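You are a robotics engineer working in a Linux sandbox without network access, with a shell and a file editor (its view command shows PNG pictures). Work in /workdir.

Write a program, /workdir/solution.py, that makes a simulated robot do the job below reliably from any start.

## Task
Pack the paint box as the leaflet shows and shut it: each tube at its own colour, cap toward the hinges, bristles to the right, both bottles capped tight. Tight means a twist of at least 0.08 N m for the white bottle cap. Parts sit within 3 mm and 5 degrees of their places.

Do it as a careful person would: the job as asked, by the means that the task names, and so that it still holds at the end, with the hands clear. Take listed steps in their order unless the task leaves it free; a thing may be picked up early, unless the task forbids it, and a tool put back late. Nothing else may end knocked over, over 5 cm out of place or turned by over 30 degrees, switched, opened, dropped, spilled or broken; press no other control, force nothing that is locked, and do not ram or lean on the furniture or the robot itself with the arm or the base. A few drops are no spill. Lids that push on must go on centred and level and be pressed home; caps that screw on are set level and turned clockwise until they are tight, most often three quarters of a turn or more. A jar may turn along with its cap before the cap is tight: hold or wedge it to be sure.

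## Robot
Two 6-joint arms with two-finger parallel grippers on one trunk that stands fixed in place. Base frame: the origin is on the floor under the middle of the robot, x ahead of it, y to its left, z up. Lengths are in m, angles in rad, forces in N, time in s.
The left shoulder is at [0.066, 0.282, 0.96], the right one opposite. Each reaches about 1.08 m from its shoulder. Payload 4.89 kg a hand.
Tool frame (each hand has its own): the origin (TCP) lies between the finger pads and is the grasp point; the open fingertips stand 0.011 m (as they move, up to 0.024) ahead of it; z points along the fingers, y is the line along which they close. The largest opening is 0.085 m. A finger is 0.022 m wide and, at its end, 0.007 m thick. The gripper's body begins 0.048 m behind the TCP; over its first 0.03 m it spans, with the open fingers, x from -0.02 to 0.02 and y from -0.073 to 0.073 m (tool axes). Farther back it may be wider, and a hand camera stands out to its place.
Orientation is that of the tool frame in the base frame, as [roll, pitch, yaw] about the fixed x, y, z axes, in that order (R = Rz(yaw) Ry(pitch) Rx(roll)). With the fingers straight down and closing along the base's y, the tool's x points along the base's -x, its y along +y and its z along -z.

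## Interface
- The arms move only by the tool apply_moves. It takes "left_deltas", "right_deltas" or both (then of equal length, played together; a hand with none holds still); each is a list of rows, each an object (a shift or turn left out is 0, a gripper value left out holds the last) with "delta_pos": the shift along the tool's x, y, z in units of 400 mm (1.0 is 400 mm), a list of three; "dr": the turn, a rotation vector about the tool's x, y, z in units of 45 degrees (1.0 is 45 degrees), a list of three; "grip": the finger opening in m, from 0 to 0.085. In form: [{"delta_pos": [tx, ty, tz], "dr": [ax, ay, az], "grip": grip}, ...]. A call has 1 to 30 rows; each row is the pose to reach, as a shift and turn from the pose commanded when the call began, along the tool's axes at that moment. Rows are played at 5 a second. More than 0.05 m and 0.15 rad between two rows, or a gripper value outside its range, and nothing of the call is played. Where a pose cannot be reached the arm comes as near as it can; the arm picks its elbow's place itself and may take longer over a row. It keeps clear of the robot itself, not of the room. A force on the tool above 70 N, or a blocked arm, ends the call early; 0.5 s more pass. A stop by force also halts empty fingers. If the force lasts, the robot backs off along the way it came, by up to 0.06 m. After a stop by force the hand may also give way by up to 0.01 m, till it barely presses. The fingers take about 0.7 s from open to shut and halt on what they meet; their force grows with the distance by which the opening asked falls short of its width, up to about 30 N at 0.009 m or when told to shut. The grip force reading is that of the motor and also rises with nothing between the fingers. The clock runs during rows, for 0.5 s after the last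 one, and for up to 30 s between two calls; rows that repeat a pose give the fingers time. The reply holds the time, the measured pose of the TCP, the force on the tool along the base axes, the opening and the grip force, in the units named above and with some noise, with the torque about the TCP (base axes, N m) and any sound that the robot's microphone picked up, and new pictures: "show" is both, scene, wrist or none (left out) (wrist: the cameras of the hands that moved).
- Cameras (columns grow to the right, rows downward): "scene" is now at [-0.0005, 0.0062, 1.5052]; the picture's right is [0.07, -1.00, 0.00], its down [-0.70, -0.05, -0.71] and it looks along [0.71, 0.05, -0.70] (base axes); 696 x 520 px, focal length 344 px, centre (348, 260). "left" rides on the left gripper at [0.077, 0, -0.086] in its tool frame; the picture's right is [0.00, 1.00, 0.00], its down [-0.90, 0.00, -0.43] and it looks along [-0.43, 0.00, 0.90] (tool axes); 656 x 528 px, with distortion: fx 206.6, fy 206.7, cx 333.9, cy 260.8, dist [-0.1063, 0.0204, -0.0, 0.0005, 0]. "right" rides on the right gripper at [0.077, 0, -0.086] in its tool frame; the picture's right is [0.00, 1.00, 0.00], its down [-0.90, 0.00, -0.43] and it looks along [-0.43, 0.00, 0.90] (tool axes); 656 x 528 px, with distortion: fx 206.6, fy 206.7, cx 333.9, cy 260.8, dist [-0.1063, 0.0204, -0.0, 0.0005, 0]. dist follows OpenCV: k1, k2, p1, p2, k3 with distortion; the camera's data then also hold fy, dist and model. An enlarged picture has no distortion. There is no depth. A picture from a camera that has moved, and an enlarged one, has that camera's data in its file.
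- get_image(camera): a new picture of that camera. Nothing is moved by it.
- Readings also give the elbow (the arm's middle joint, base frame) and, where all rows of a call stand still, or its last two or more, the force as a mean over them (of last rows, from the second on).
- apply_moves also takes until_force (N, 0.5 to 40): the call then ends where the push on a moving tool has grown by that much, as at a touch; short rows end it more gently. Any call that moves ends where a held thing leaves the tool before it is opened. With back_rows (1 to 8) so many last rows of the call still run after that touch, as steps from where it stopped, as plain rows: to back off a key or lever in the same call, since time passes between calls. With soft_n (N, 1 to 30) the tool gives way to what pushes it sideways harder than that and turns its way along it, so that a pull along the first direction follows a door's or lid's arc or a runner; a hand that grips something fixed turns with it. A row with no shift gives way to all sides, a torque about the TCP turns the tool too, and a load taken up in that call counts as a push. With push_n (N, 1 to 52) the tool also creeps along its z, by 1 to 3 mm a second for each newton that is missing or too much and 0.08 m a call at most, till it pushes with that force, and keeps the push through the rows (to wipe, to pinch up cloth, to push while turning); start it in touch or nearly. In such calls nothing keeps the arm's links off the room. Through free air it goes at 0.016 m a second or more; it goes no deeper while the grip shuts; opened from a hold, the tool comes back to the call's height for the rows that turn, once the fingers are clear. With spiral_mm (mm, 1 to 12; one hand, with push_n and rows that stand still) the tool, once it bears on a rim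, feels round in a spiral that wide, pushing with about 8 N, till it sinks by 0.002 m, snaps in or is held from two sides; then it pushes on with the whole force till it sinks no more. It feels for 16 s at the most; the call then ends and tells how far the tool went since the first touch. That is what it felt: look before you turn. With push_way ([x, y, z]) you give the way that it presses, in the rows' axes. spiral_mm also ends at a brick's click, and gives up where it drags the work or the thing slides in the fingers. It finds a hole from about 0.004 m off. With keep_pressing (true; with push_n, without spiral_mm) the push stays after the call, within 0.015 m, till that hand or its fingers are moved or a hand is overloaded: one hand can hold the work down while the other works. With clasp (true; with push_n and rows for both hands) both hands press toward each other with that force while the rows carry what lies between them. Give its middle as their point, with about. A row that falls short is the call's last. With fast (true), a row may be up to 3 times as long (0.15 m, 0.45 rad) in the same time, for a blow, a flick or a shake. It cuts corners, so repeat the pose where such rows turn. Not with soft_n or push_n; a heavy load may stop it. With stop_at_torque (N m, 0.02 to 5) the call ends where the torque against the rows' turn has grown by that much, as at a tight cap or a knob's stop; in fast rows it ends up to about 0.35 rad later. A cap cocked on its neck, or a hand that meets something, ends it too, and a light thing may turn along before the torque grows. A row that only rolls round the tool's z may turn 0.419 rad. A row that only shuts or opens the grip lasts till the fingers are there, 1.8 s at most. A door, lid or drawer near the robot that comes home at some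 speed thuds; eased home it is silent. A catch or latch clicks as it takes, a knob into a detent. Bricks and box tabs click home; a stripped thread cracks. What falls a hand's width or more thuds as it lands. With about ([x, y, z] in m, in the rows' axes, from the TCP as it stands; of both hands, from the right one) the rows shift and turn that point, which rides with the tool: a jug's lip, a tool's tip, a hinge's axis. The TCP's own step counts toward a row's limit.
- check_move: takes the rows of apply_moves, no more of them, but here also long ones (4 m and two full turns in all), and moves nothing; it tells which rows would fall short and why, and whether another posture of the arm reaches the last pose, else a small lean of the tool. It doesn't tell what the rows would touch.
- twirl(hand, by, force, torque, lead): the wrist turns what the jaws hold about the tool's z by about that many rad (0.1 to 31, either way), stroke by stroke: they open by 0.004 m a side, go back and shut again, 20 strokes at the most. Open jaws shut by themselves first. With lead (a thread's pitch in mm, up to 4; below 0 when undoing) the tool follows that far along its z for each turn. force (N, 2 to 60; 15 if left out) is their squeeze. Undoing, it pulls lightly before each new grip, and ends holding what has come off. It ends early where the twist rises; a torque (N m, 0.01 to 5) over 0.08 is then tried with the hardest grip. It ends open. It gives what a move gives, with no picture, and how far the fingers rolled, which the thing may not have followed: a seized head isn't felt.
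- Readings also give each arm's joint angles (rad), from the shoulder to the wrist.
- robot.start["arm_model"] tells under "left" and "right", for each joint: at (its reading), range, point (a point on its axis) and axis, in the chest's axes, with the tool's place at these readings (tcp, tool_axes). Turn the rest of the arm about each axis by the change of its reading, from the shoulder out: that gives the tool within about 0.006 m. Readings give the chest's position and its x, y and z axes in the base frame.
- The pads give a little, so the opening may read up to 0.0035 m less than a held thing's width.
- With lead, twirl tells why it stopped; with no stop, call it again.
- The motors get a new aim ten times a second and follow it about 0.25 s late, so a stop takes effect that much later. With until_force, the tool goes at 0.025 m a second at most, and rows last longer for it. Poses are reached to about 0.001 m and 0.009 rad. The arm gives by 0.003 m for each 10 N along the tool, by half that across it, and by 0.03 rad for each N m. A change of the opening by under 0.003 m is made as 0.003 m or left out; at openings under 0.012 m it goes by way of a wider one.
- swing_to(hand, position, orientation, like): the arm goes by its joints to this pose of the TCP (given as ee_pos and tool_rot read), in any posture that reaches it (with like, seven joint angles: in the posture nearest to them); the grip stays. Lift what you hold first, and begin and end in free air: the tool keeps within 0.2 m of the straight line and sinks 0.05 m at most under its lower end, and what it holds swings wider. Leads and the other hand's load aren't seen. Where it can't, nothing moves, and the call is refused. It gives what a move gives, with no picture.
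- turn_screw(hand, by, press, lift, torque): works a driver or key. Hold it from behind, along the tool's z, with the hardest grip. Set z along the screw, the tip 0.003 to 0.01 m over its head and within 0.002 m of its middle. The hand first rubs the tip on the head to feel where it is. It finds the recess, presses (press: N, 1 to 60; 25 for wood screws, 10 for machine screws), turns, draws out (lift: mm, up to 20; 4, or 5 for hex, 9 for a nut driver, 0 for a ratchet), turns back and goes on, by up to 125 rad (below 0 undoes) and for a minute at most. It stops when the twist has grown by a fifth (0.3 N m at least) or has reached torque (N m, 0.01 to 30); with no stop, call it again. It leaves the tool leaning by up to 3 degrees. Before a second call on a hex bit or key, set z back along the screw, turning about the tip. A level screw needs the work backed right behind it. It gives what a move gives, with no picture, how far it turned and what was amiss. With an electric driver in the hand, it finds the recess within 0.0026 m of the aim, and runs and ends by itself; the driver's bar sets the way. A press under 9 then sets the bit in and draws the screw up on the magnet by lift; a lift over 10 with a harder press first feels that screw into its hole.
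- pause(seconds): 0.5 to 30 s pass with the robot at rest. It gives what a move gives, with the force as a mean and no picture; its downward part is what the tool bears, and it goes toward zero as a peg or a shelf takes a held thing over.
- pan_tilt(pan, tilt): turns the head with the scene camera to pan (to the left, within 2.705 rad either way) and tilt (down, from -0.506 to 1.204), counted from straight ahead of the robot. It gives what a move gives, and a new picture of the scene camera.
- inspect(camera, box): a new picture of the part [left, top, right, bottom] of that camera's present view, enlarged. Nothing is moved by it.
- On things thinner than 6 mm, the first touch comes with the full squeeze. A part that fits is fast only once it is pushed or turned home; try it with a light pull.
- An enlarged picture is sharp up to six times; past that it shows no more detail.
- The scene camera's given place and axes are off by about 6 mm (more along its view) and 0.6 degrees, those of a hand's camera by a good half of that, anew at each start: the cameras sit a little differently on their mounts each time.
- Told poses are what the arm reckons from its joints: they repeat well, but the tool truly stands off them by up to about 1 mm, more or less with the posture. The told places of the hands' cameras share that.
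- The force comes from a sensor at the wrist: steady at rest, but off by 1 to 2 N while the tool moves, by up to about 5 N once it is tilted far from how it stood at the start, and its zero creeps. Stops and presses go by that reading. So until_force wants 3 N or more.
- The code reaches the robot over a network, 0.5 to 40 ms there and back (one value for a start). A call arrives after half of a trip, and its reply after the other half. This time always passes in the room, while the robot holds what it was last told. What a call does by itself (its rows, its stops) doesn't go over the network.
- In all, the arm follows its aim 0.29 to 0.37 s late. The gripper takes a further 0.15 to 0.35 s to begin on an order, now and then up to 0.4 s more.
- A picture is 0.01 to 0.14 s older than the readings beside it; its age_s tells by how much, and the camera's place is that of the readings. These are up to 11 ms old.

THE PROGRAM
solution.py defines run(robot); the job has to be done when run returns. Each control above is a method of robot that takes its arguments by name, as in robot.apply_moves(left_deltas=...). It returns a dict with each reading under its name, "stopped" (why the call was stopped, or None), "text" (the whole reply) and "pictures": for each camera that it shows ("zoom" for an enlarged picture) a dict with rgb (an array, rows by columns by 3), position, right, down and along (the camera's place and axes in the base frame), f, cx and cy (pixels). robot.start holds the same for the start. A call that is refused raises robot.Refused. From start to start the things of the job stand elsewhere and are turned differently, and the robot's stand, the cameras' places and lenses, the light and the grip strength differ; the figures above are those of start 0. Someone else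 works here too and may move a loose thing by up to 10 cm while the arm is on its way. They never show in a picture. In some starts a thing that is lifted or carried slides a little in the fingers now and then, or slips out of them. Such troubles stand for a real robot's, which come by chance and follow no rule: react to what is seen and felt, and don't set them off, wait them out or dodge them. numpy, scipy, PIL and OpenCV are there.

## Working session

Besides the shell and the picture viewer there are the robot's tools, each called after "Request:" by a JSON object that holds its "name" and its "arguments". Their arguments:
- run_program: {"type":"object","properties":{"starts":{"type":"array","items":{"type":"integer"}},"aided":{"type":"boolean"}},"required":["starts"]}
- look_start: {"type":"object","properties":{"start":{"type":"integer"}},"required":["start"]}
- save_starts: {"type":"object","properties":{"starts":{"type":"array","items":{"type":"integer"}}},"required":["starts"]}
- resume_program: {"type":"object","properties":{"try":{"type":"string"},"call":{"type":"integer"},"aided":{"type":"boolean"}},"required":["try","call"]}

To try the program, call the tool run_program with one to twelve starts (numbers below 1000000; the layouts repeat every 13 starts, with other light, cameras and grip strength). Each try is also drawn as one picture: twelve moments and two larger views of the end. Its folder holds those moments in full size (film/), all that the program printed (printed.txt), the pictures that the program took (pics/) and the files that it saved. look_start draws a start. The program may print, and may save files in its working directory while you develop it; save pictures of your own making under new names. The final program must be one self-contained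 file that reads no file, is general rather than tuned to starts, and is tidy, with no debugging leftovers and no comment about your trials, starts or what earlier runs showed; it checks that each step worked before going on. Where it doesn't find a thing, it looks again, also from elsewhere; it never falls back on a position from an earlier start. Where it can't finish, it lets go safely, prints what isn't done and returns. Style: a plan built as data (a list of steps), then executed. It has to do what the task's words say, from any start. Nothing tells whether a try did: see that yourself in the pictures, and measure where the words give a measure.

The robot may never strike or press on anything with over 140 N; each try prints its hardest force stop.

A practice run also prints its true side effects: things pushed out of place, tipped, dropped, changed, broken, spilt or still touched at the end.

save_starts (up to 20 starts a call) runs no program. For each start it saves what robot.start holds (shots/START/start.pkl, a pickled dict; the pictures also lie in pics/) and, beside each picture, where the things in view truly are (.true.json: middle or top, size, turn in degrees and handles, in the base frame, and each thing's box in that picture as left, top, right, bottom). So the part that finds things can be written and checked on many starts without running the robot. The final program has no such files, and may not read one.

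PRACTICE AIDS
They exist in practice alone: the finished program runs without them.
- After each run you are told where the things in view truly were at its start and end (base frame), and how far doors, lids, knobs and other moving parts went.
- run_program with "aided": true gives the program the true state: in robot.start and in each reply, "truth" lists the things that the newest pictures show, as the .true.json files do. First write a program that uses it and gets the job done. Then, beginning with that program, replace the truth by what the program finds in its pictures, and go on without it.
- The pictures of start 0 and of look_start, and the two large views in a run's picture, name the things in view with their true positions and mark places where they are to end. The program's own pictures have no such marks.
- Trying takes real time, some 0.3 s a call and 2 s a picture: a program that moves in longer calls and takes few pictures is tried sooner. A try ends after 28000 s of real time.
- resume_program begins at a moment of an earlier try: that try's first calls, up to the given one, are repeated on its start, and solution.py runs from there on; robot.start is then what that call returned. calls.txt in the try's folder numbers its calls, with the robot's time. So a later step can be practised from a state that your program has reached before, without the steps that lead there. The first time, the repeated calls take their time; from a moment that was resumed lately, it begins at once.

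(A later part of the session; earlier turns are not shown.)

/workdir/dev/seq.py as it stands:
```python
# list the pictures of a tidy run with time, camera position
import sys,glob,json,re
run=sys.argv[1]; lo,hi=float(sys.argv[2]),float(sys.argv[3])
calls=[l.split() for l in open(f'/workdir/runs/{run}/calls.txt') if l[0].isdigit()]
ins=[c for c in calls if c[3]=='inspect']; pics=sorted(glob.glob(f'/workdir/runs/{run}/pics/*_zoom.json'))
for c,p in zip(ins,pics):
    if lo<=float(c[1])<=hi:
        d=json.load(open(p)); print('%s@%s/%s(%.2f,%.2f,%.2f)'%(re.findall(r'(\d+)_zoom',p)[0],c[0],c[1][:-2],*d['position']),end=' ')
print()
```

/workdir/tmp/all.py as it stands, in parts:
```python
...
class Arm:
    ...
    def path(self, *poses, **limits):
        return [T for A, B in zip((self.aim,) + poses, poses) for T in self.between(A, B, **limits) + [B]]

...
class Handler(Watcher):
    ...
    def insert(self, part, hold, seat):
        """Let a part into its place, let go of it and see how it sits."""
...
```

```bash
cd /workdir && cat src/75_closing.py; for r in runs/052_start12? runs/053_start12?; do t=$(tail -1 $r/calls.txt | awk '{print $2}'); echo "$(basename $r) $t: $(python dev/seq.py $(basename $r) $(python -c "print($t-60)") 9999)"; done
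```

```text
# ---------------------------------------------------------------------------------- the box, the caps and the lid

BOX_GRIP = tool_pose((0.130, SOCKET_ROW * MM, 0.0105), 90 * DEG)
BOX_PIVOT, BOX_HOME, BOX_BACKS = -0.03, 0.015, (0.072, 0.06, 0.05)
CAP_GRIP = tool_pose((0, 0, tip_ahead(0.025) - 4.5 * MM), 90 * DEG)
# A cap's height in the box when loose and when tight (in mm), the turn between the two, and the twist that it is given.
CAP_LOOSE, CAP_TIGHT, CAP_TURN, CAP_TORQUE = 57, 52, 3 * np.pi, 0.14


def lag_of_box(arm, block_width, way):
    """How the box lags behind the hand that turns it one way, told by how far it has prised the fingers apart."""
    angles, pivot = np.arange(25) * DEG, shift(*BOX_GRIP[:3, 3])
    twist = np.interp(arm.width, (block_width + 0.022 * np.sin(angles)) / np.cos(angles), angles)
    return pivot @ turn('z', -way * twist) @ inv(pivot)


class Packer(Handler):
    """The robot at the bench, with all that the job asks of it."""

    def find_everything(self):
        rounds, self.surveyed = iter(LOOKOUTS), False
        self.persist(lambda: self.surveyed, lambda: self.survey(next(rounds)), len(LOOKOUTS), 'the things are not in sight')

    def carrier(self, boxes):
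        """An arm and its grip that can slide the box through these poses, or None."""
        scene, boxes = self.scene, np.array([self.scene.box, *boxes])
        for lean, arm, way in itertools.product(sorted(range(-12, 13, 2), key=abs), self.rig.arms, (0, np.pi)):
            grip = BOX_GRIP @ turn('y', lean * DEG) @ shift(z=-tip_ahead(0.06)) @ turn('z', way)
            spare, rolls, _ = arm.linkage.solve(boxes @ grip)
            if spare.min() > 0.008 and np.abs(np.diff(rolls)).max() < 1 and all(
                    links_room(arm, box @ grip, scene.furniture() + scene.case(box), PARKING[arm.other.name]) > 0 for box in boxes):
                return arm, grip
        return None

    def slide_box(self, boxes):
        """Take the box by the block of its sockets and slide it through these poses."""
        scene = self.scene
        if not self.carrier(boxes):
            raise Trouble('there is no way to slide the box')
        arm, grip = self.carrier(boxes)
        self.travel(arm, shift(z=HOVER) @ scene.box @ grip, 0.068)
        if not scene.refit_box([arm.look(apply(scene.box, [(0.06, -0.1, 0.04), (0.16, 0.05, 0.04), (0.16, -0.1, 0)]))]):
            return self.look_round()
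        arm.steer(shift(z=0.035) @ scene.box @ grip, 0.7 * MM)
        if arm.feel(scene.box @ grip) > 2 * MM:
            raise Trouble('the fingers met something on their way to the box')
        arm.jaws(0.0)
        scene.move_box(levelled(scene.box, MAT_TOP))
        block_width, way = arm.width, np.sign(heading(inv(boxes[0]) @ boxes[:2][-1]))
        for box in boxes + boxes[-1:]:
            stopped = arm.play(arm.path(box @ inv(scene.box) @ arm.aim, step=0.008, swing=0.06))
            scene.move_box(levelled(arm.pose @ inv(grip) @ lag_of_box(arm, block_width, way), MAT_TOP))
            if stopped or gap(arm.aim, scene.box @ grip)[1] > 28 * DEG:
                break
        arm.play(arm.path(scene.box @ grip, swing=0.06))
        arm.jaws(0.068)
        arm.move(shift(z=HOVER) @ arm.aim)
        if not scene.refit_box(self.look_about(scene.box[:3, 3])):
            self.look_round()

    def box_at(self, y, angle=0.0):
        """The box's pose on the middle line of the mat, turned by an angle from how it stands."""
        return pose(apply(self.scene.bench, (0, y, 0))) @ turn('z', heading(self.scene.box) + angle)

    def turn_box(self):
        """Clear one thing out of the box's way, or if nothing is in it, slide the box up to a quarter of the way round."""
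        scene, ways = self.scene, []
        scene.need_open_lid()
        for part in scene.parts:
            if part.pose is None and part.searches < 3:
                return self.look_for(part)
        angle = heading(inv(scene.box) @ scene.bench)
        for sweep in (angle, angle - np.sign(angle) * 2 * np.pi):
            boxes = [self.box_at(np.interp(abs(sweep - part), (15 * DEG, 50 * DEG), (BOX_HOME, BOX_PIVOT)), part)
                     for part in np.linspace(0, sweep, 2 + int(abs(sweep) / (6 * DEG)))]
            stage = boxes[:len(boxes) // 2 + 1] if abs(sweep) > 120 * DEG else boxes
            if abs(sweep) < 215 * DEG and self.carrier(stage):
                swept = [thing for box in boxes for thing in scene.case(box)]
                blockers = [part for part in scene.parts if self.holder(part) or part.pose is not None
                            and not scene.in_box(part.pose) and room(part.shape, part.pose, swept) < 5 * MM]
                ways.append((sorted(blockers, key=lambda part: not self.holder(part)), swept, stage))
        if not ways:
            raise Trouble('there is no way to turn the box')
        blockers, swept, stage = min(ways, key=lambda way: len(way[0]))
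        if not blockers:
            return self.slide_box(stage)
        spots = Route(scene, self.rig.arms, blockers[0]).free_spots(swept)
        goals = [Station(spot.pose, spot.cost, final=True) for spot in spots]
        backs = [self.box_at(y) for y in BOX_BACKS if y > (inv(scene.bench) @ scene.box)[1, 3] + 0.012 and self.carrier([self.box_at(y)])]
        if backs and not Route(scene, self.rig.arms, blockers[0], goals).holds():
            self.slide_box(backs[:1])
        else:
            self.advance(blockers[0], goals)

    def face_box(self):
        """Turn the box round if need be, and then survey afresh, as its inside gives the cameras better marks."""
        def facing():
            return abs(heading(inv(self.scene.bench) @ self.scene.box)) < 25 * DEG

        if not facing():
            self.persist(facing, self.turn_box, 24, 'the box does not face the robot')
            self.find_everything()

    def tighten(self, cap, seat, twirls):
        """Turn a cap that sits on its bottle until the twist is there, note the twirl, and see how the cap sits then."""
        scene = self.scene
        arm = max(self.rig.arms, key=lambda arm: arm.spare(scene.box @ seat.pose @ CAP_GRIP))
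        self.travel(arm, shift(z=HOVER) @ scene.box @ seat.pose @ CAP_GRIP, 0.035)
        scene.refit_box([arm.look(cap.corners(), 0.03)])
        tool = levelled(scene.box @ seat.pose, cap.pose[2, 3]) @ CAP_GRIP
        arm.steer(shift(z=0.014) @ tool)
        if arm.feel(tool, step=0.003) > 2 * MM:
            raise Trouble('the fingers met something on their way to the cap')
        twirls.append(arm.twirl(by=14, torque=CAP_TORQUE, lead=2.5))
        height = np.interp(sum(twirl['fingers rolled'] for twirl in twirls), (0, CAP_TURN), (CAP_LOOSE, CAP_TIGHT))
        cap.pose = levelled(scene.box @ seat.pose, scene.box[2, 3] + height * MM)
        arm.jaws(0.035)
        arm.move(shift(z=HOVER) @ arm.aim)
        self.sight(arm, cap, shift(z=HOVER) @ tool, 0.035)

    def screw_on(self, cap, x):
        """Set a cap on its bottle and turn it tight. A cocked one would bring the twist too, but it would not go down."""
        loose = Seat((x, SOCKET_ROW, CAP_LOOSE), 6, off=(2.4, 2.4, 4), askew=10 * DEG)
        tight, twirls = Seat((x, SOCKET_ROW, CAP_TIGHT), 0, off=3, askew=6 * DEG), []

        def done():
            return twirls and 'rose to the torque' in twirls[-1]['text'] and self.is_seated(cap, tight)

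        def attempt():
            if not self.is_seated(cap, tight):
                self.pack(cap, loose)
            self.tighten(cap, loose, twirls)

        self.persist(done, attempt, 4, 'the cap is not tight')

    def at_tab(self, angle):
        """The tool's pose when its fingertips pinch the sides of the lid's tab, with the lid so far open."""
        box = self.scene.box
        pivot = apply(box @ hinged(angle), (0, -0.2165, 0.01425))
        return tool_pose(pivot, heading(box) + np.pi / 2, box[:2, 0] * 45 * DEG) @ shift(z=4 * MM - tip_ahead(0.04))

    def look_at_lid(self, arm):
        self.travel(arm, self.at_tab(self.scene.lid) @ shift(z=-0.06), 0.06)
        front = [(-0.08, -0.22, 0.03), (0.08, -0.22, -0.03), (0, -0.1, 0)]
        angles = (self.scene.lid, 0) if self.scene.lid < 80 * DEG else (self.scene.lid,)
        self.scene.refit_lid([arm.look(np.vstack([apply(self.scene.box @ hinged(angle), front) for angle in angles]))])

    def lower_lid(self):
        """Lead the lid down by its tab."""
        scene = self.scene
        arc = np.array([self.at_tab(angle) for angle in np.linspace(scene.lid, 0, 10)])
        arm = max(self.rig.arms, key=lambda arm: arm.spare(arc).min())
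        self.look_at_lid(arm)
        arm.steer(self.at_tab(scene.lid) @ shift(z=-0.02), 0.7 * MM)
        arm.feel(self.at_tab(scene.lid), 5)
        arm.jaws(0.034)
        if arm.width > 0.037:
            steps = np.r_[np.arange(scene.lid, 6 * DEG, -2.5 * DEG), np.arange(min(scene.lid, 6 * DEG), 0, -0.5 * DEG)]
            if not arm.play([self.at_tab(angle) for angle in steps[steps > 2 * DEG]]):
                arm.play([self.at_tab(angle) for angle in steps[steps <= 2 * DEG]] + [self.at_tab(0)], until_force=6)
            scene.lid = min(steps, key=lambda angle: gap(self.at_tab(angle), arm.pose)[0], default=0.0)
        arm.jaws(0.06)
        arm.move(arm.aim @ shift(z=-0.06))
        self.look_at_lid(arm)

    def shut_lid(self):
        self.persist(lambda: self.scene.lid < 1.2 * DEG, self.lower_lid, 3, 'the lid is not shut')

    def stand_back(self):
        """Put down what the hands hold and take them clear of the bench."""
        for arm in self.rig.arms:
            self.persist(lambda: not arm.held, lambda: self.give_up(arm.held), 3, f'the {arm.name} hand is not empty')
        for arm in self.rig.arms:
            self.persist(lambda: gap(arm.aim, PARKING[arm.name])[0] < 0.02, lambda: self.park(arm), 3, f'the {arm.name} hand is not clear')
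052_start120 858.9: 579@530/801(0.73,0.03,0.94) 580@531/801(0.41,0.36,1.11) 582@533/803(0.73,0.03,0.91) 583@534/803(0.41,0.36,1.11) 591@542/813(0.73,0.03,0.94) 595@546/822(0.77,0.08,0.99) 597@548/824(0.74,0.02,0.99) 599@550/827(0.77,-0.05,0.99) 602@552/833(0.78,0.02,1.07) 613@563/854(0.53,0.01,0.87) 
052_start121 877.3: 589@540/826(0.77,0.31,0.91) 590@541/826(0.41,-0.46,1.11) 592@543/828(0.77,0.31,0.87) 593@544/828(0.41,-0.46,1.11) 601@552/838(0.78,0.31,0.91) 603@554/840(0.79,0.18,0.99) 605@556/843(0.75,0.12,0.99) 607@558/845(0.79,0.05,0.99) 609@560/852(0.80,0.12,1.07) 621@571/873(0.55,0.13,0.87) 
052_start122 799.2: 550@505/740(0.76,0.01,0.92) 551@506/740(0.41,0.36,1.11) 553@508/741(0.76,0.01,0.89) 554@509/742(0.41,0.36,1.11) 562@517/751(0.77,0.01,0.92) 566@521/760(0.78,0.07,0.99) 568@523/763(0.75,0.01,0.99) 570@525/765(0.78,-0.05,0.99) 572@527/772(0.79,0.01,1.06) 584@538/794(0.54,0.01,0.87) 
052_start123 984.9: 621@572/929(0.76,-0.04,0.92) 622@573/929(0.41,0.36,1.11) 624@575/931(0.76,-0.04,0.89) 625@576/931(0.41,0.36,1.11) 634@584/941(0.77,-0.04,0.92) 636@586/947(0.78,0.02,0.99) 638@588/949(0.75,-0.04,0.99) 640@590/952(0.78,-0.10,0.99) 642@592/958(0.79,-0.04,1.07) 653@603/980(0.54,-0.04,0.87) 
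052_start124 878.8: 588@541/821(0.77,0.06,0.91) 589@542/821(0.41,0.36,1.11) 591@544/822(0.77,0.06,0.87) 592@545/822(0.41,0.36,1.11) 600@553/832(0.78,0.06,0.91) 604@557/841(0.79,0.14,0.99) 606@559/844(0.76,0.08,0.99) 608@561/846(0.79,0.01,0.99) 610@563/852(0.80,0.08,1.07) 623@575/874(0.55,0.08,0.87) 
052_start125 1126.7: 708@659/1072(0.77,0.29,0.92) 709@660/1072(0.41,-0.46,1.11) 711@662/1074(0.77,0.29,0.89) 712@663/1074(0.41,-0.46,1.11) 721@671/1084(0.78,0.29,0.92) 723@673/1087(0.79,0.17,0.99) 725@675/1089(0.76,0.11,0.99) 727@677/1092(0.79,0.05,0.99) 729@679/1098(0.80,0.11,1.07) 742@692/1122(0.55,0.11,0.87) 
052_start126 995.9: 630@580/937(0.77,0.01,0.89) 631@581/937(0.41,0.36,1.11) 640@589/946(0.78,0.01,0.92) 644@593/956(0.79,0.07,0.99) 646@595/958(0.76,0.01,0.99) 648@597/961(0.79,-0.06,0.99) 650@599/967(0.80,0.01,1.07) 663@612/991(0.55,0.01,0.87) 
052_start127 863.0: 556@508/806(0.75,-0.07,0.91) 557@509/806(0.41,0.36,1.11) 559@511/808(0.75,-0.07,0.88) 560@512/808(0.41,0.36,1.11) 568@520/818(0.77,-0.07,0.91) 570@522/823(0.75,-0.00,0.99) 572@524/826(0.72,-0.07,0.99) 574@526/829(0.75,-0.13,0.99) 576@528/835(0.76,-0.06,1.07) 588@539/858(0.51,-0.04,0.87) 
053_start128 1093.0: 656@611/1033(0.77,0.01,0.91) 657@612/1033(0.41,0.36,1.11) 659@614/1035(0.77,0.01,0.87) 660@615/1035(0.41,0.36,1.11) 668@623/1046(0.78,0.01,0.91) 672@627/1055(0.79,0.09,0.99) 675@629/1057(0.76,0.02,0.99) 677@631/1060(0.79,-0.04,0.99) 679@633/1066(0.81,0.03,1.07) 690@644/1088(0.56,0.03,0.87) 
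053_start129 1087.2: 687@638/1028(0.77,0.01,0.92) 688@639/1028(0.41,0.36,1.11) 690@641/1030(0.77,0.01,0.89) 691@642/1030(0.41,0.36,1.11) 700@650/1040(0.78,0.01,0.92) 704@654/1049(0.79,0.08,0.99) 706@656/1051(0.76,0.01,0.99) 708@658/1054(0.79,-0.05,0.99) 710@660/1060(0.80,0.01,1.07) 721@671/1082(0.55,0.01,0.87) 
```

```bash
cd /workdir && cat > dev/fin.py <<'E'
import cv2,numpy as np,sys,glob
sys.path.insert(0,'dev')
def sheet(items,out,cols,sc):
    ims=[]
    for run,n in items:
        im=cv2.imread(f'runs/{run}/pics/{n:03d}_zoom.png')[::-1,::-1].copy()
        im=cv2.resize(im,(int(656*sc),int(528*sc)),interpolation=cv2.INTER_AREA); cv2.putText(im,run[-3:],(4,20),0,.7,(0,255,0),2); ims.append(im)
    while len(ims)%cols: ims.append(ims[0]*0)
    cv2.imwrite(out,np.vstack([np.hstack(ims[i:i+cols]) for i in range(0,len(ims),cols)]))
R=['052_start%d'%s for s in range(120,128)]+['053_start128','053_start129']
if __name__=='__main__':
    mid=[597,605,568,638,606,725,646,572,675,706]; lid=[613,621,584,653,623,742,663,588,690,721]
    sheet(list(zip(R,mid))[:6],'tmp/a.png',3,1); sheet(list(zip(R,mid))[6:],'tmp/b.png',2,1); sheet(list(zip(R,lid)),'tmp/c.png',4,.65)
E
python dev/fin.py
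```

```text
(no output)
```

View /workdir/tmp/a.png

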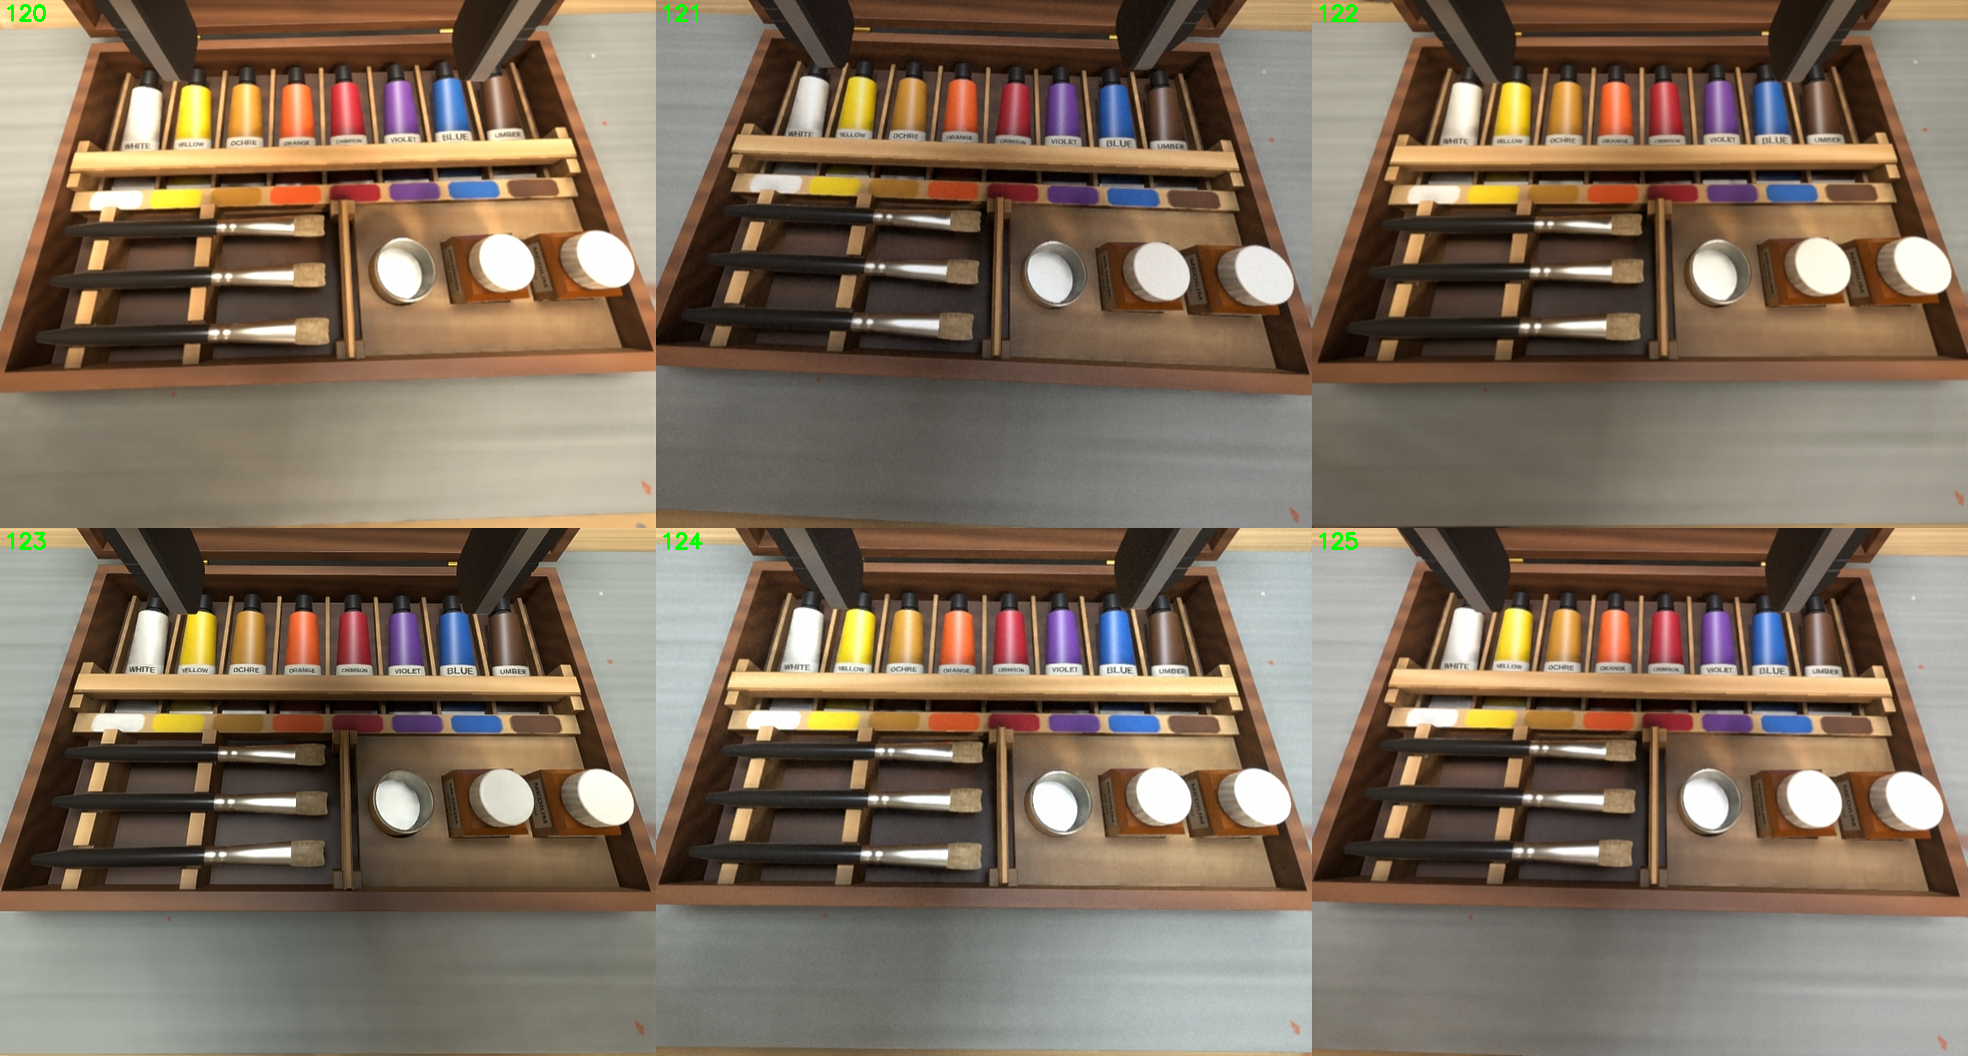

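View /workdir/tmp/b.png

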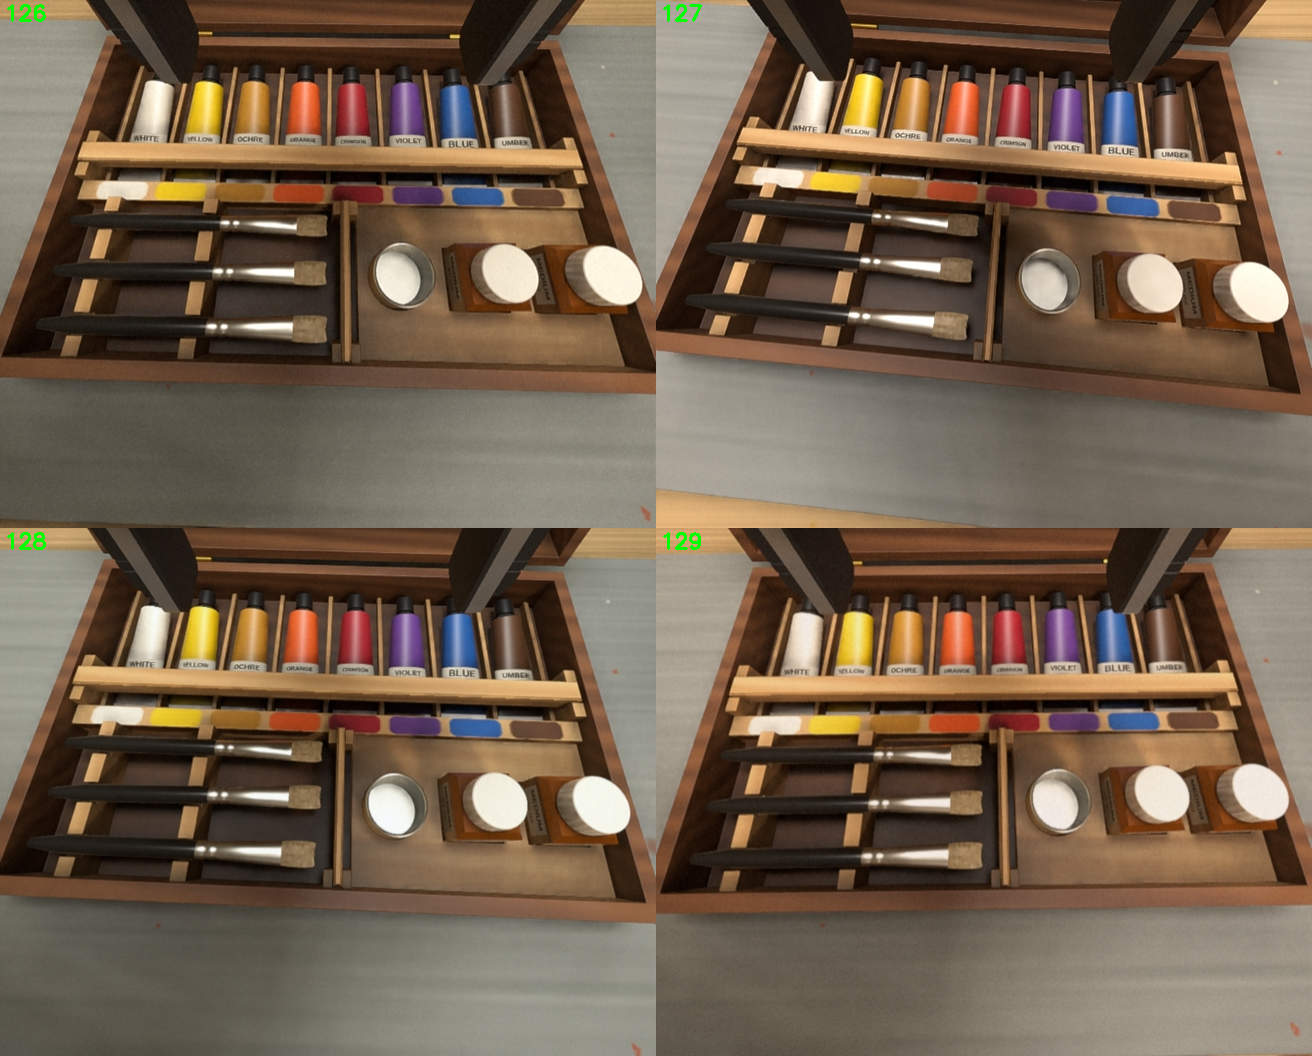

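View /workdir/tmp/c.png

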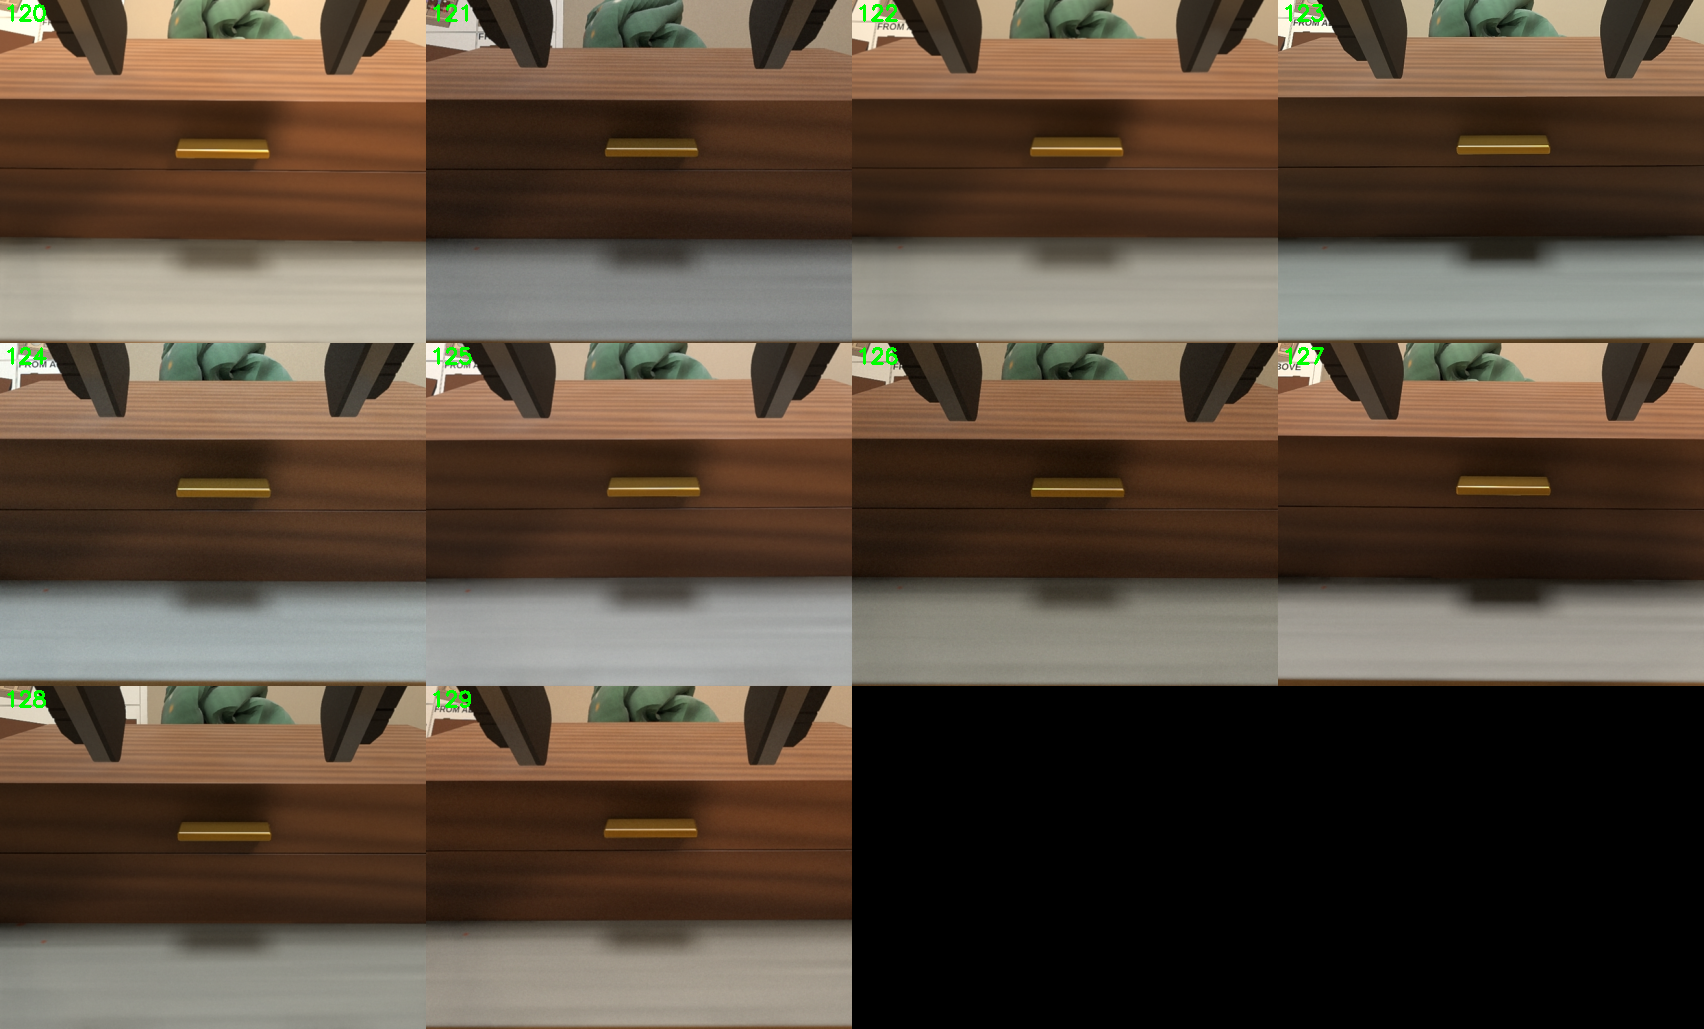

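```bash
cd /workdir && cat dev/lib.py && grep -n "class View" -A42 src/30_vision.py && cat runs/052_start120/pics/597_zoom.json && echo && grep -n "def look\b\|def look(" -A28 src/50_arm.py && cat src/70_skills.py
```

```text
import pickle,glob,sys,time,os,json
open('/workdir/tmp/all%d.py'%os.getpid(),'w').write(''.join(open(_f).read() for _f in sorted(glob.glob('/workdir/src/*.py')))); os.replace('/workdir/tmp/all%d.py'%os.getpid(),'/workdir/tmp/all.py'); exec(compile(open('/workdir/tmp/all.py').read(),'/workdir/tmp/all.py','exec'))
np.set_printoptions(precision=2,suppress=True,linewidth=200)
def loadv(f,mount=MOUNT):
    d=pickle.load(open(f,'rb')); tool=camera_pose(d)@inv(MOUNT)
    v=View(d,tool@mount,[(finger_screen(round(d.get('width',.085)/MM)),tool)]); v.tool=tool; v.truth=d.get('truth'); v.name=f; v.width=d.get('width',.085); return v
def draw(v,items,sc=1,col=(0,255,0)):
    im=cv2.resize(v.rgb[...,::-1],None,fx=sc,fy=sc,interpolation=cv2.INTER_CUBIC).copy()
    for shape,T in items:
        for p in outline(v,shape,T)[1]: cv2.circle(im,tuple(np.round((p+0.5)*sc-0.5).astype(int)),0 if sc<2 else 1,col,-1)
    return im[::-1,::-1]
def mont(ims,cols,sc,out='tmp/a.png'):
    ims=[cv2.resize(i,(int(656*sc),int(528*sc)),interpolation=cv2.INTER_AREA) for i in ims]
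    while len(ims)%cols: ims.append(ims[0]*0)
    cv2.imwrite(out,np.vstack([np.hstack(ims[i:i+cols]) for i in range(0,len(ims),cols)]))
def truth(s):
    t=[]
    for f in ('scene','left','right'):
        for a in json.load(open(f'/workdir/shots/{s%13}/pics/000_{f}.true.json'))['things']:
            if not any(a['centre']==b['centre'] for b in t): t.append(a)
    return t
def bench_of(t):
    d={a['name'].split()[1]:a for a in t}
    p,q=np.array(d['violet']['centre'][:2]),np.array(d['divider']['centre'][:2])
    R=turn('z',np.arctan2(*(q-p)[::-1])-np.arctan2(159,610)); return pose([*p,0.752])@R@shift(.215,.079)
def show(T): return np.r_[T[:3,3]*1000,Rotation.from_matrix(T[:3,:3]).as_euler('xyz',degrees=True)].round(2)
def last_run(s=None):
    return sorted(glob.glob('/workdir/runs/*_start%s'%('*' if s is None else s)))[-1]
@functools.lru_cache(None)
def greys(run):
    run=[r for r in sorted(glob.glob('/workdir/runs/*_start'+run.split('start')[1])) if os.path.exists(r+'/s00.pkl') and os.path.exists(r+'/v005.pkl')][-1]
    def one(n):
        d=pickle.load(open(f'{run}/v{n:03d}.pkl','rb')); d['rgb']=cv2.imdecode(d['jpg'],1); return View(d,np.eye(4))
    return dict(left=grey_of([one(1),one(2)]),right=grey_of([one(4),one(5)]))
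def loadd(run,n):
    d=pickle.load(open(f'{run}/v{n:03d}.pkl','rb')); d['rgb']=cv2.imdecode(d['jpg'],1)
    v=View(d,d['tool']@d['mount'],[(finger_screen(round(d['width']/MM)),d['tool'])]); v.tool=d['tool']; v.opening=round(d['width']/MM,1); v.d=d
    S=Scene(); q=d['scene']; S.bench,S.box,S.lid=q['bench'],q['box'],q['lid']; S.table=q.get('table',S.bench); S.table_seen=True; v.grey=d.get('grey'); v.grey=greys(run)[d['arm']] if v.grey is None else v.grey
    for p,T in zip(S.parts,q['poses']): p.pose=T
    if d['held'] is not None: S.parts[d['held']].pose=d['tool']@d['in_hand']
    return v,S
def dots(v,shape,T,sc=2,pad=25,gain=1.0):
    i,w=support(v,shape,T); im=cv2.resize(np.uint8(255*(v.rgb[...,::-1]/255)**gain),None,fx=sc,fy=sc,interpolation=cv2.INTER_CUBIC); P=(v.project(apply(T,shape.points[i]))+.5)*sc-.5
    for q,k in zip(P,w): cv2.circle(im,tuple(np.round(q).astype(int)),1,(0,255*k,255*(1-k)),-1)
    a=np.maximum(P.min(0)-pad,0).astype(int); b=(P.max(0)+pad).astype(int); return im[a[1]:b[1],a[0]:b[0]][::-1,::-1]
def row(ims,out='tmp/a.png'):
    H=max(i.shape[0] for i in ims); cv2.imwrite(out,np.hstack([cv2.copyMakeBorder(i,0,H-i.shape[0],0,4,0) for i in ims]))
def dv(T): s=six_of(T); return np.r_[s[:3]*1000,s[3:]/DEG].round(1)
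def camera_pose(picture):
    return pose(picture['position'], Rotation.from_matrix(np.stack([picture['right'], picture['down'], picture['along']], axis=1)).as_matrix())
def dots(v,shape,T,sc=2,pad=25,gain=1.0):
    i,px,_,_,w=match(v,shape,T,.6*MM); P=v.project(apply(T,shape.points[i])); w=w/(1+(np.linalg.norm(P-px,axis=1)/max(.9,.45*MM*v.f/gap(v.camera,T)[0]))**4)
    im=cv2.resize(np.uint8(255*(v.rgb[...,::-1]/255)**gain),None,fx=sc,fy=sc,interpolation=cv2.INTER_CUBIC); P=(P+.5)*sc-.5
    for q,k in zip(P,w): cv2.circle(im,tuple(np.round(q).astype(int)),1,(0,255*k,255*(1-k)),-1)
    a=np.maximum(P.min(0)-pad,0).astype(int); b=(P.max(0)+pad).astype(int); return im[a[1]:b[1],a[0]:b[0]][::-1,::-1]
class Dummy:
    def __init__(s,start): s.start=start
def snap(run,n):
    "an offline Packer from a snapshot"
    R=pickle.load(open(sorted(glob.glob('/workdir/runs/*'+run))[-1]+'/s%02d.pkl'%n,'rb'))
    pk=Packer(Dummy({**R['state'],'pictures':R['lenses']})); S=pk.scene
    S.bench,S.box,S.lid=(R[k] for k in ('bench','box','lid')); S.table=R.get('table',S.bench); S.table_seen=True
    for p,T in zip(S.parts,R['poses']): p.pose=T
    for a,(aim,mount,held,in_hand,w) in zip(pk.rig.arms,R['arms']): a.aim,a.mount,a.held,a.in_hand,a.held_width=aim,mount,None if held is None else S.parts[held],in_hand,w
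    return pk
16:class View:
17-    """An enlarged picture with its camera, that camera's grey, and what hides things in it."""
18-
19-    def __init__(self, picture, camera, screens=(), grey=None):
20-        self.rgb, self.camera, self.screens, self.grey = picture['rgb'], camera, list(screens), grey
21-        self.f, self.centre = picture['f'], np.array([picture['cx'], picture['cy']]) - 0.5
22-        self.size = np.array(self.rgb.shape[1::-1])
23-        self.smooth = cv2.GaussianBlur(self.rgb, (0, 0), 0.8)
24-        self.tones = cv2.GaussianBlur(np.sqrt(self.rgb.astype(np.float32) + 4), (0, 0), 0.9)
25-
26-    def project(self, points, camera=None):
27-        local = apply(inv(self.camera if camera is None else camera), points)
28-        return local[..., :2] / np.maximum(local[..., 2:], 1e-3) * self.f + self.centre
29-
30-    def rays(self, pixels):
31-        flat = (np.asarray(pixels, float) - self.centre) / self.f
32-        return np.concatenate([flat, np.ones_like(flat[..., :1])], axis=-1) @ self.camera[:3, :3].T
33-
34-    def lift(self, pixels, height):
35-        """Where the rays through these pixels come down to a height."""
36-        rays = self.rays(pixels)
37-        return self.camera[:3, 3] + rays * (height - self.camera[2, 3]) / np.minimum(rays[..., 2:], -1e-3)
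38-
39-    def inside(self, pixels, border=3):
40-        return np.all((pixels > border) & (pixels < self.size - 1 - border), axis=-1)
41-
42-    def among(self, things):
43-        """The same view, with these shapes as further screens."""
44-        view = copy.copy(self)
45-        view.screens = self.screens + list(things)
46-        return view
47-
48-    def open_to(self, points):
49-        """Which points are in the picture and behind none of its screens."""
50-        free = self.inside(self.project(points))
51-        for shape, T in self.screens:
52-            if free.any():
53-                eye = apply(inv(T), self.camera[:3, 3])
54-                free[free] = shape.cast(eye, apply(inv(T), points[free]) - eye)[0] > 0.997
55-        return free
56-
57-    def uncovered(self, things):
58-        """A mask of the picture that is 0 at its border and on and just round these shapes, and 1 elsewhere."""
{"position": [0.7376, 0.016, 0.988], "right": [0.001, 1.0, 0.0035], "down": [0.9029, -0.0024, 0.43], "along": [0.43, 0.0027, -0.9029], "f": 359.8, "cx": 332.7, "cy": 381.4, "age_s": 0.05}
143:    def look(self, points, margin=0.01):
144-        """An enlarged picture that holds these points."""
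145-        local = apply(inv(self.pose @ self.mount), points)
146-        flat = np.vstack([(local[:, :2] + side * margin) / np.maximum(local[:, 2:], 0.03) for side in (-1, 1)])
147-        flat[:, 1] = np.minimum(flat[:, 1], 0.62)
148-        lens, square = self.rig.lenses[self.name], np.sum(flat ** 2, axis=1, keepdims=True)
149-        size = np.array(lens['rgb'].shape[1::-1])
150-        pixels = flat * (1 + lens['dist'][0] * square + lens['dist'][1] * square ** 2) * lens['f'] + (lens['cx'], lens['cy'])
151-        low, high = np.clip([pixels.min(0), pixels.max(0)], 0, size)
152-        half = np.clip(np.max((high - low) / size), 1 / 6, 1) * size / 2
153-        middle = np.clip((low + high) / 2, half, size - half)
154-        box = np.round(np.r_[middle - half, middle + half]).astype(int).tolist()
155-        picture, tool = self.rig.call('inspect', camera=self.name, box=box)['pictures']['zoom'], self.pose
156-        view = View(picture, tool @ self.mount, [(finger_screen(round(self.width / MM)), tool), self.other.hand()], self.grey)
157-        view.tool, view.opening = tool, round(self.width / MM, 1)
158-        return view


# ---------------------------------------------------------------------------------- looking

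# Rounds of places from which the left and the right hand look over the table: x, y, z and lean in degrees.
LOOKOUTS = [(((0.82, 0.33, 1.06, 10), (0.78, 0.10, 1.06, 10)), ((0.78, -0.12, 1.06, 10), (0.82, -0.38, 1.06, 10))),
            (((0.62, 0.33, 1.03, 0), (0.58, 0.08, 1.03, 0)), ((0.58, -0.10, 1.03, 0), (0.62, -0.38, 1.03, 0))),
            (((0.93, 0.38, 1.06, 15), (0.90, 0.12, 1.08, 15)), ((0.90, -0.14, 1.08, 15), (0.93, -0.42, 1.06, 15)))]


class Watcher:
    """The robot at the bench: it moves its hands about and keeps track of where things are."""

    def __init__(self, robot):
        self.rig, self.scene, self.surveyed = Rig(robot), Scene(), False

    def way(self, arm, goal, opening=None):
        if self.scene.bench is None:
            return [shift(z=max(0.0, goal[2, 3] - arm.aim[2, 3])) @ arm.aim, goal]
        return clear_way(arm, goal, self.scene.things(arm.held) + [arm.other.hand()], max(arm.width, opening or 0))

    def go(self, arm, goal, opening=None):
        arm.move(*self.way(arm, goal, opening), grip=opening)
        if arm.held:
            arm.held.pose = arm.pose @ arm.in_hand

    def park(self, arm):
        if max(gap(arm.aim, PARKING[arm.name])) > 0.02:
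            self.go(arm, PARKING[arm.name], None if arm.held else arm.width)
        if not arm.held and arm.width < OPEN - 5 * MM:
            arm.jaws(OPEN)

    def travel(self, arm, goal, opening=None):
        """Bring a hand to a pose by a clear way, after getting the other one out of the way if it is empty."""
        if not arm.other.held:
            self.park(arm.other)
        self.go(arm, goal, opening)

    def reachable(self, arm, poses, opening):
        """Those of the poses at which a hand has room, with the other one parked if it is empty."""
        things, other = self.scene.things() if self.scene.bench is not None else [], arm.other
        if other.held:
            poses = [T for T in poses if links_room(arm, T, [], other.aim) > ARMS_APART and hand_room(T, opening, [other.hand()]) > 0.015]
        return [T for T in poses if arm.spare(T) > 0.006 and hand_room(T, opening, things) > 0.008
                and links_room(arm, T, things, PARKING[other.name]) > 0.006]

    def overview(self, arm, lookouts):
        """Pictures of this arm's half of the table."""
        views = []
        places = [tool_pose((x, y, z), lean=(0, -lean * DEG)) for x, y, z, lean in lookouts[self.rig.arms.index(arm)]]
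        for T in self.reachable(arm, places, OPEN):
            self.travel(arm, T, OPEN)
            x, y = T[:2, 3]
            views.append(arm.look(np.array([(x - 0.22, y - 0.25, MAT_TOP), (x - 0.22, y + 0.25, MAT_TOP), (x + 0.32, y, MAT_TOP)])))
        return views

    def survey(self, lookouts):
        """Find the table, the bench, the box and the parts, and how each camera shows grey and sits on its hand."""
        scene, sights = self.scene, []
        for arm in self.rig.arms:
            views = self.overview(arm, lookouts)
            if not views:
                raise Trouble(f'the {arm.name} hand has no place to look from')
            arm.grey = grey_of(views)
            for view in views:
                view.grey = arm.grey
            pads = arm.look(apply(arm.pose, pad_shape(round(arm.width / MM, 1)).corners), 0.006)
            pads.screens = []
            sights.append((arm, views, pads))
        everything = [view for _, views, _ in sights for view in views]
        scene.find_box(everything)
        for arm, views, pads in sights:
            arm.mount = calibrate(views, pads, scene.box)
        scene.find_bench(everything)
        scene.find_table(everything)
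        if not scene.refit_box(everything):
            raise Trouble('the box is not clearly seen')
        scene.refit_lid(everything)
        if abs(heading(inv(scene.bench) @ scene.box)) > 90 * DEG:
            everything += [view for arm in self.rig.arms[::-1] for view in self.overview(arm, LOOKOUTS[1])]
        scene.find_parts(everything)
        self.surveyed = True

    def look_round(self, lookouts=LOOKOUTS[0]):
        """Look over the whole table again for the box and for the parts that are missing."""
        for arm in self.rig.arms:
            if arm.held:
                self.park(arm)
        views = [view for arm in self.rig.arms if not arm.held for view in self.overview(arm, lookouts)]
        self.scene.follow_box(views)
        self.scene.find_parts(views)

    def look_about(self, place, radius=0.15):
        """Pictures of a piece of the table from up to three sides."""
        arm = max(self.rig.arms, key=lambda arm: arm.spare(tool_pose((*place[:2], 0.9))))
        foot, views = np.r_[np.clip(place[0], 0.6, 1.05), place[1], MAT_TOP], []
        for yaw in (-55, 0, 55):
            poses = [pose(foot) @ turn('z', yaw * DEG) @ tool_pose((-back, 0, height), lean=(0, -back * 2))
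                     for height in (0.15, 0.2, 0.29) for back in (0, 0.05, 0.12)]
            for T in self.reachable(arm, poses, OPEN)[:1]:
                self.travel(arm, T, OPEN)
                views.append(arm.look(foot + ring(2, 0, radius, sides=8)))
        if not views:
            raise Trouble('there is no place to look from')
        return views

    def look_for(self, part):
        """Seek a part close round where it was last, in the box, and then all over the table, each time from elsewhere."""
        lookouts, close = LOOKOUTS[part.searches % 3], part.last_seen is not None and part.searches % 3 == 0
        part.searches += 1
        for T in (part.last_seen, self.scene.box) if close else ():
            if part.pose is None:
                views = self.look_about(T[:3, 3], max(0.15, 0.1 + part.kind.radius))
                self.scene.refit_box(views)
                self.scene.find_near(views, part, T[:3, 3])
        if part.pose is None:
            self.scene.mirages += [(part.kind, part.last_seen)] * (part.last_seen is not None)
            self.look_round(lookouts)

    def sight(self, arm, part, hover, opening):
        """Look at a part from beside a hover pose and from that pose; it is lost unless it is about where it was."""
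        views = []
        aside = [shift(z=up) @ hover @ shift(y=side) for up, far in ((0.02, 0.06), (0.05, 0.06), (0.06, 0.02), (0, 0.03))
                 for side in sorted((far, -far), key=lambda side: gap(arm.aim, hover @ shift(y=side))[0])]
        for T in self.reachable(arm, aside, opening)[:1] + [hover]:
            self.travel(arm, T, opening)
            views.append(arm.look(part.corners(), 0.012))
        if self.scene.in_box(part.pose):
            self.scene.refit_box(views)
        mark, T = self.scene.settled(views, part, part.pose)
        if mark < SEEN:
            part.lose()
            raise Trouble(f'the {part.name} is not where it was')
        part.pose, part.sightings, part.searches = T, part.sightings + 1, 0

    def side_view(self, arm, target):
        """The other hand's picture of a load over its target, with that camera's place set right by the box."""
        scene = self.scene
        view = arm.other.look(np.vstack([arm.held.corners(), apply(scene.box, BOX.shape.corners)]))
        views, facing = [view.among(scene.case()[1:] + scene.loose())], pose(scene.box[:3, 3], view.camera[:3, :3])
        seen = fit(views, BOX.shape, likeliest(views, BOX.shape, scene.box, facing, [12 * MM, 12 * MM, 0, 0, 0, 0]), FAR_OFF, 3 * MM)
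        view.camera = shift(*(target - seen @ inv(scene.box) @ target)[:3, 3]) @ view.camera
        return view

    def check_load(self, arm, views):
        """Find from pictures how a part now sits in the fingers."""
        part, pads = arm.held, arm.pose @ shift(z=tip_ahead(arm.width) - 4 * MM)
        views = self.scene.clear_views(views, part)

        def best_of(T, spans, doubt):
            T = likeliest(views, part.shape, T, pads, spans)
            T = likeliest(views, part.shape, T, pads, np.divide(spans, 6))
            T = fit(views, part.shape, T, doubt, 1.5 * MM, pads[:3, :3])
            return support(views, part.shape, T), T

        kept = best_of(part.pose, [2 * MM, 0, 0, 0, 0, 0], GRIPPED)
        others = [best_of(part.pose, [9 * MM, 0, 9 * MM, 0, 18 * DEG, 0], SLID)]
        if max(kept[0], others[0][0]) < 1.25 * SEEN:
            others.append(best_of(part.pose, [20 * MM, 0, 14 * MM, 0, 60 * DEG, 0], SLID))
        if part.kind is BAR:
            others += [best_of(kept[1] @ shift(x * MM), [4 * MM, 0, 0, 0, 0, 0], GRIPPED) for x in (-24, -16, -8, 8, 16, 24)]
        slid = max(others, key=lambda pair: pair[0])
        mark, T = kept if kept[0] > 0.88 * slid[0] else slid
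        if mark < SEEN:
            raise Trouble(f'the {part.name} is not seen in the fingers')
        part.pose, arm.in_hand = T, inv(arm.pose) @ T
```

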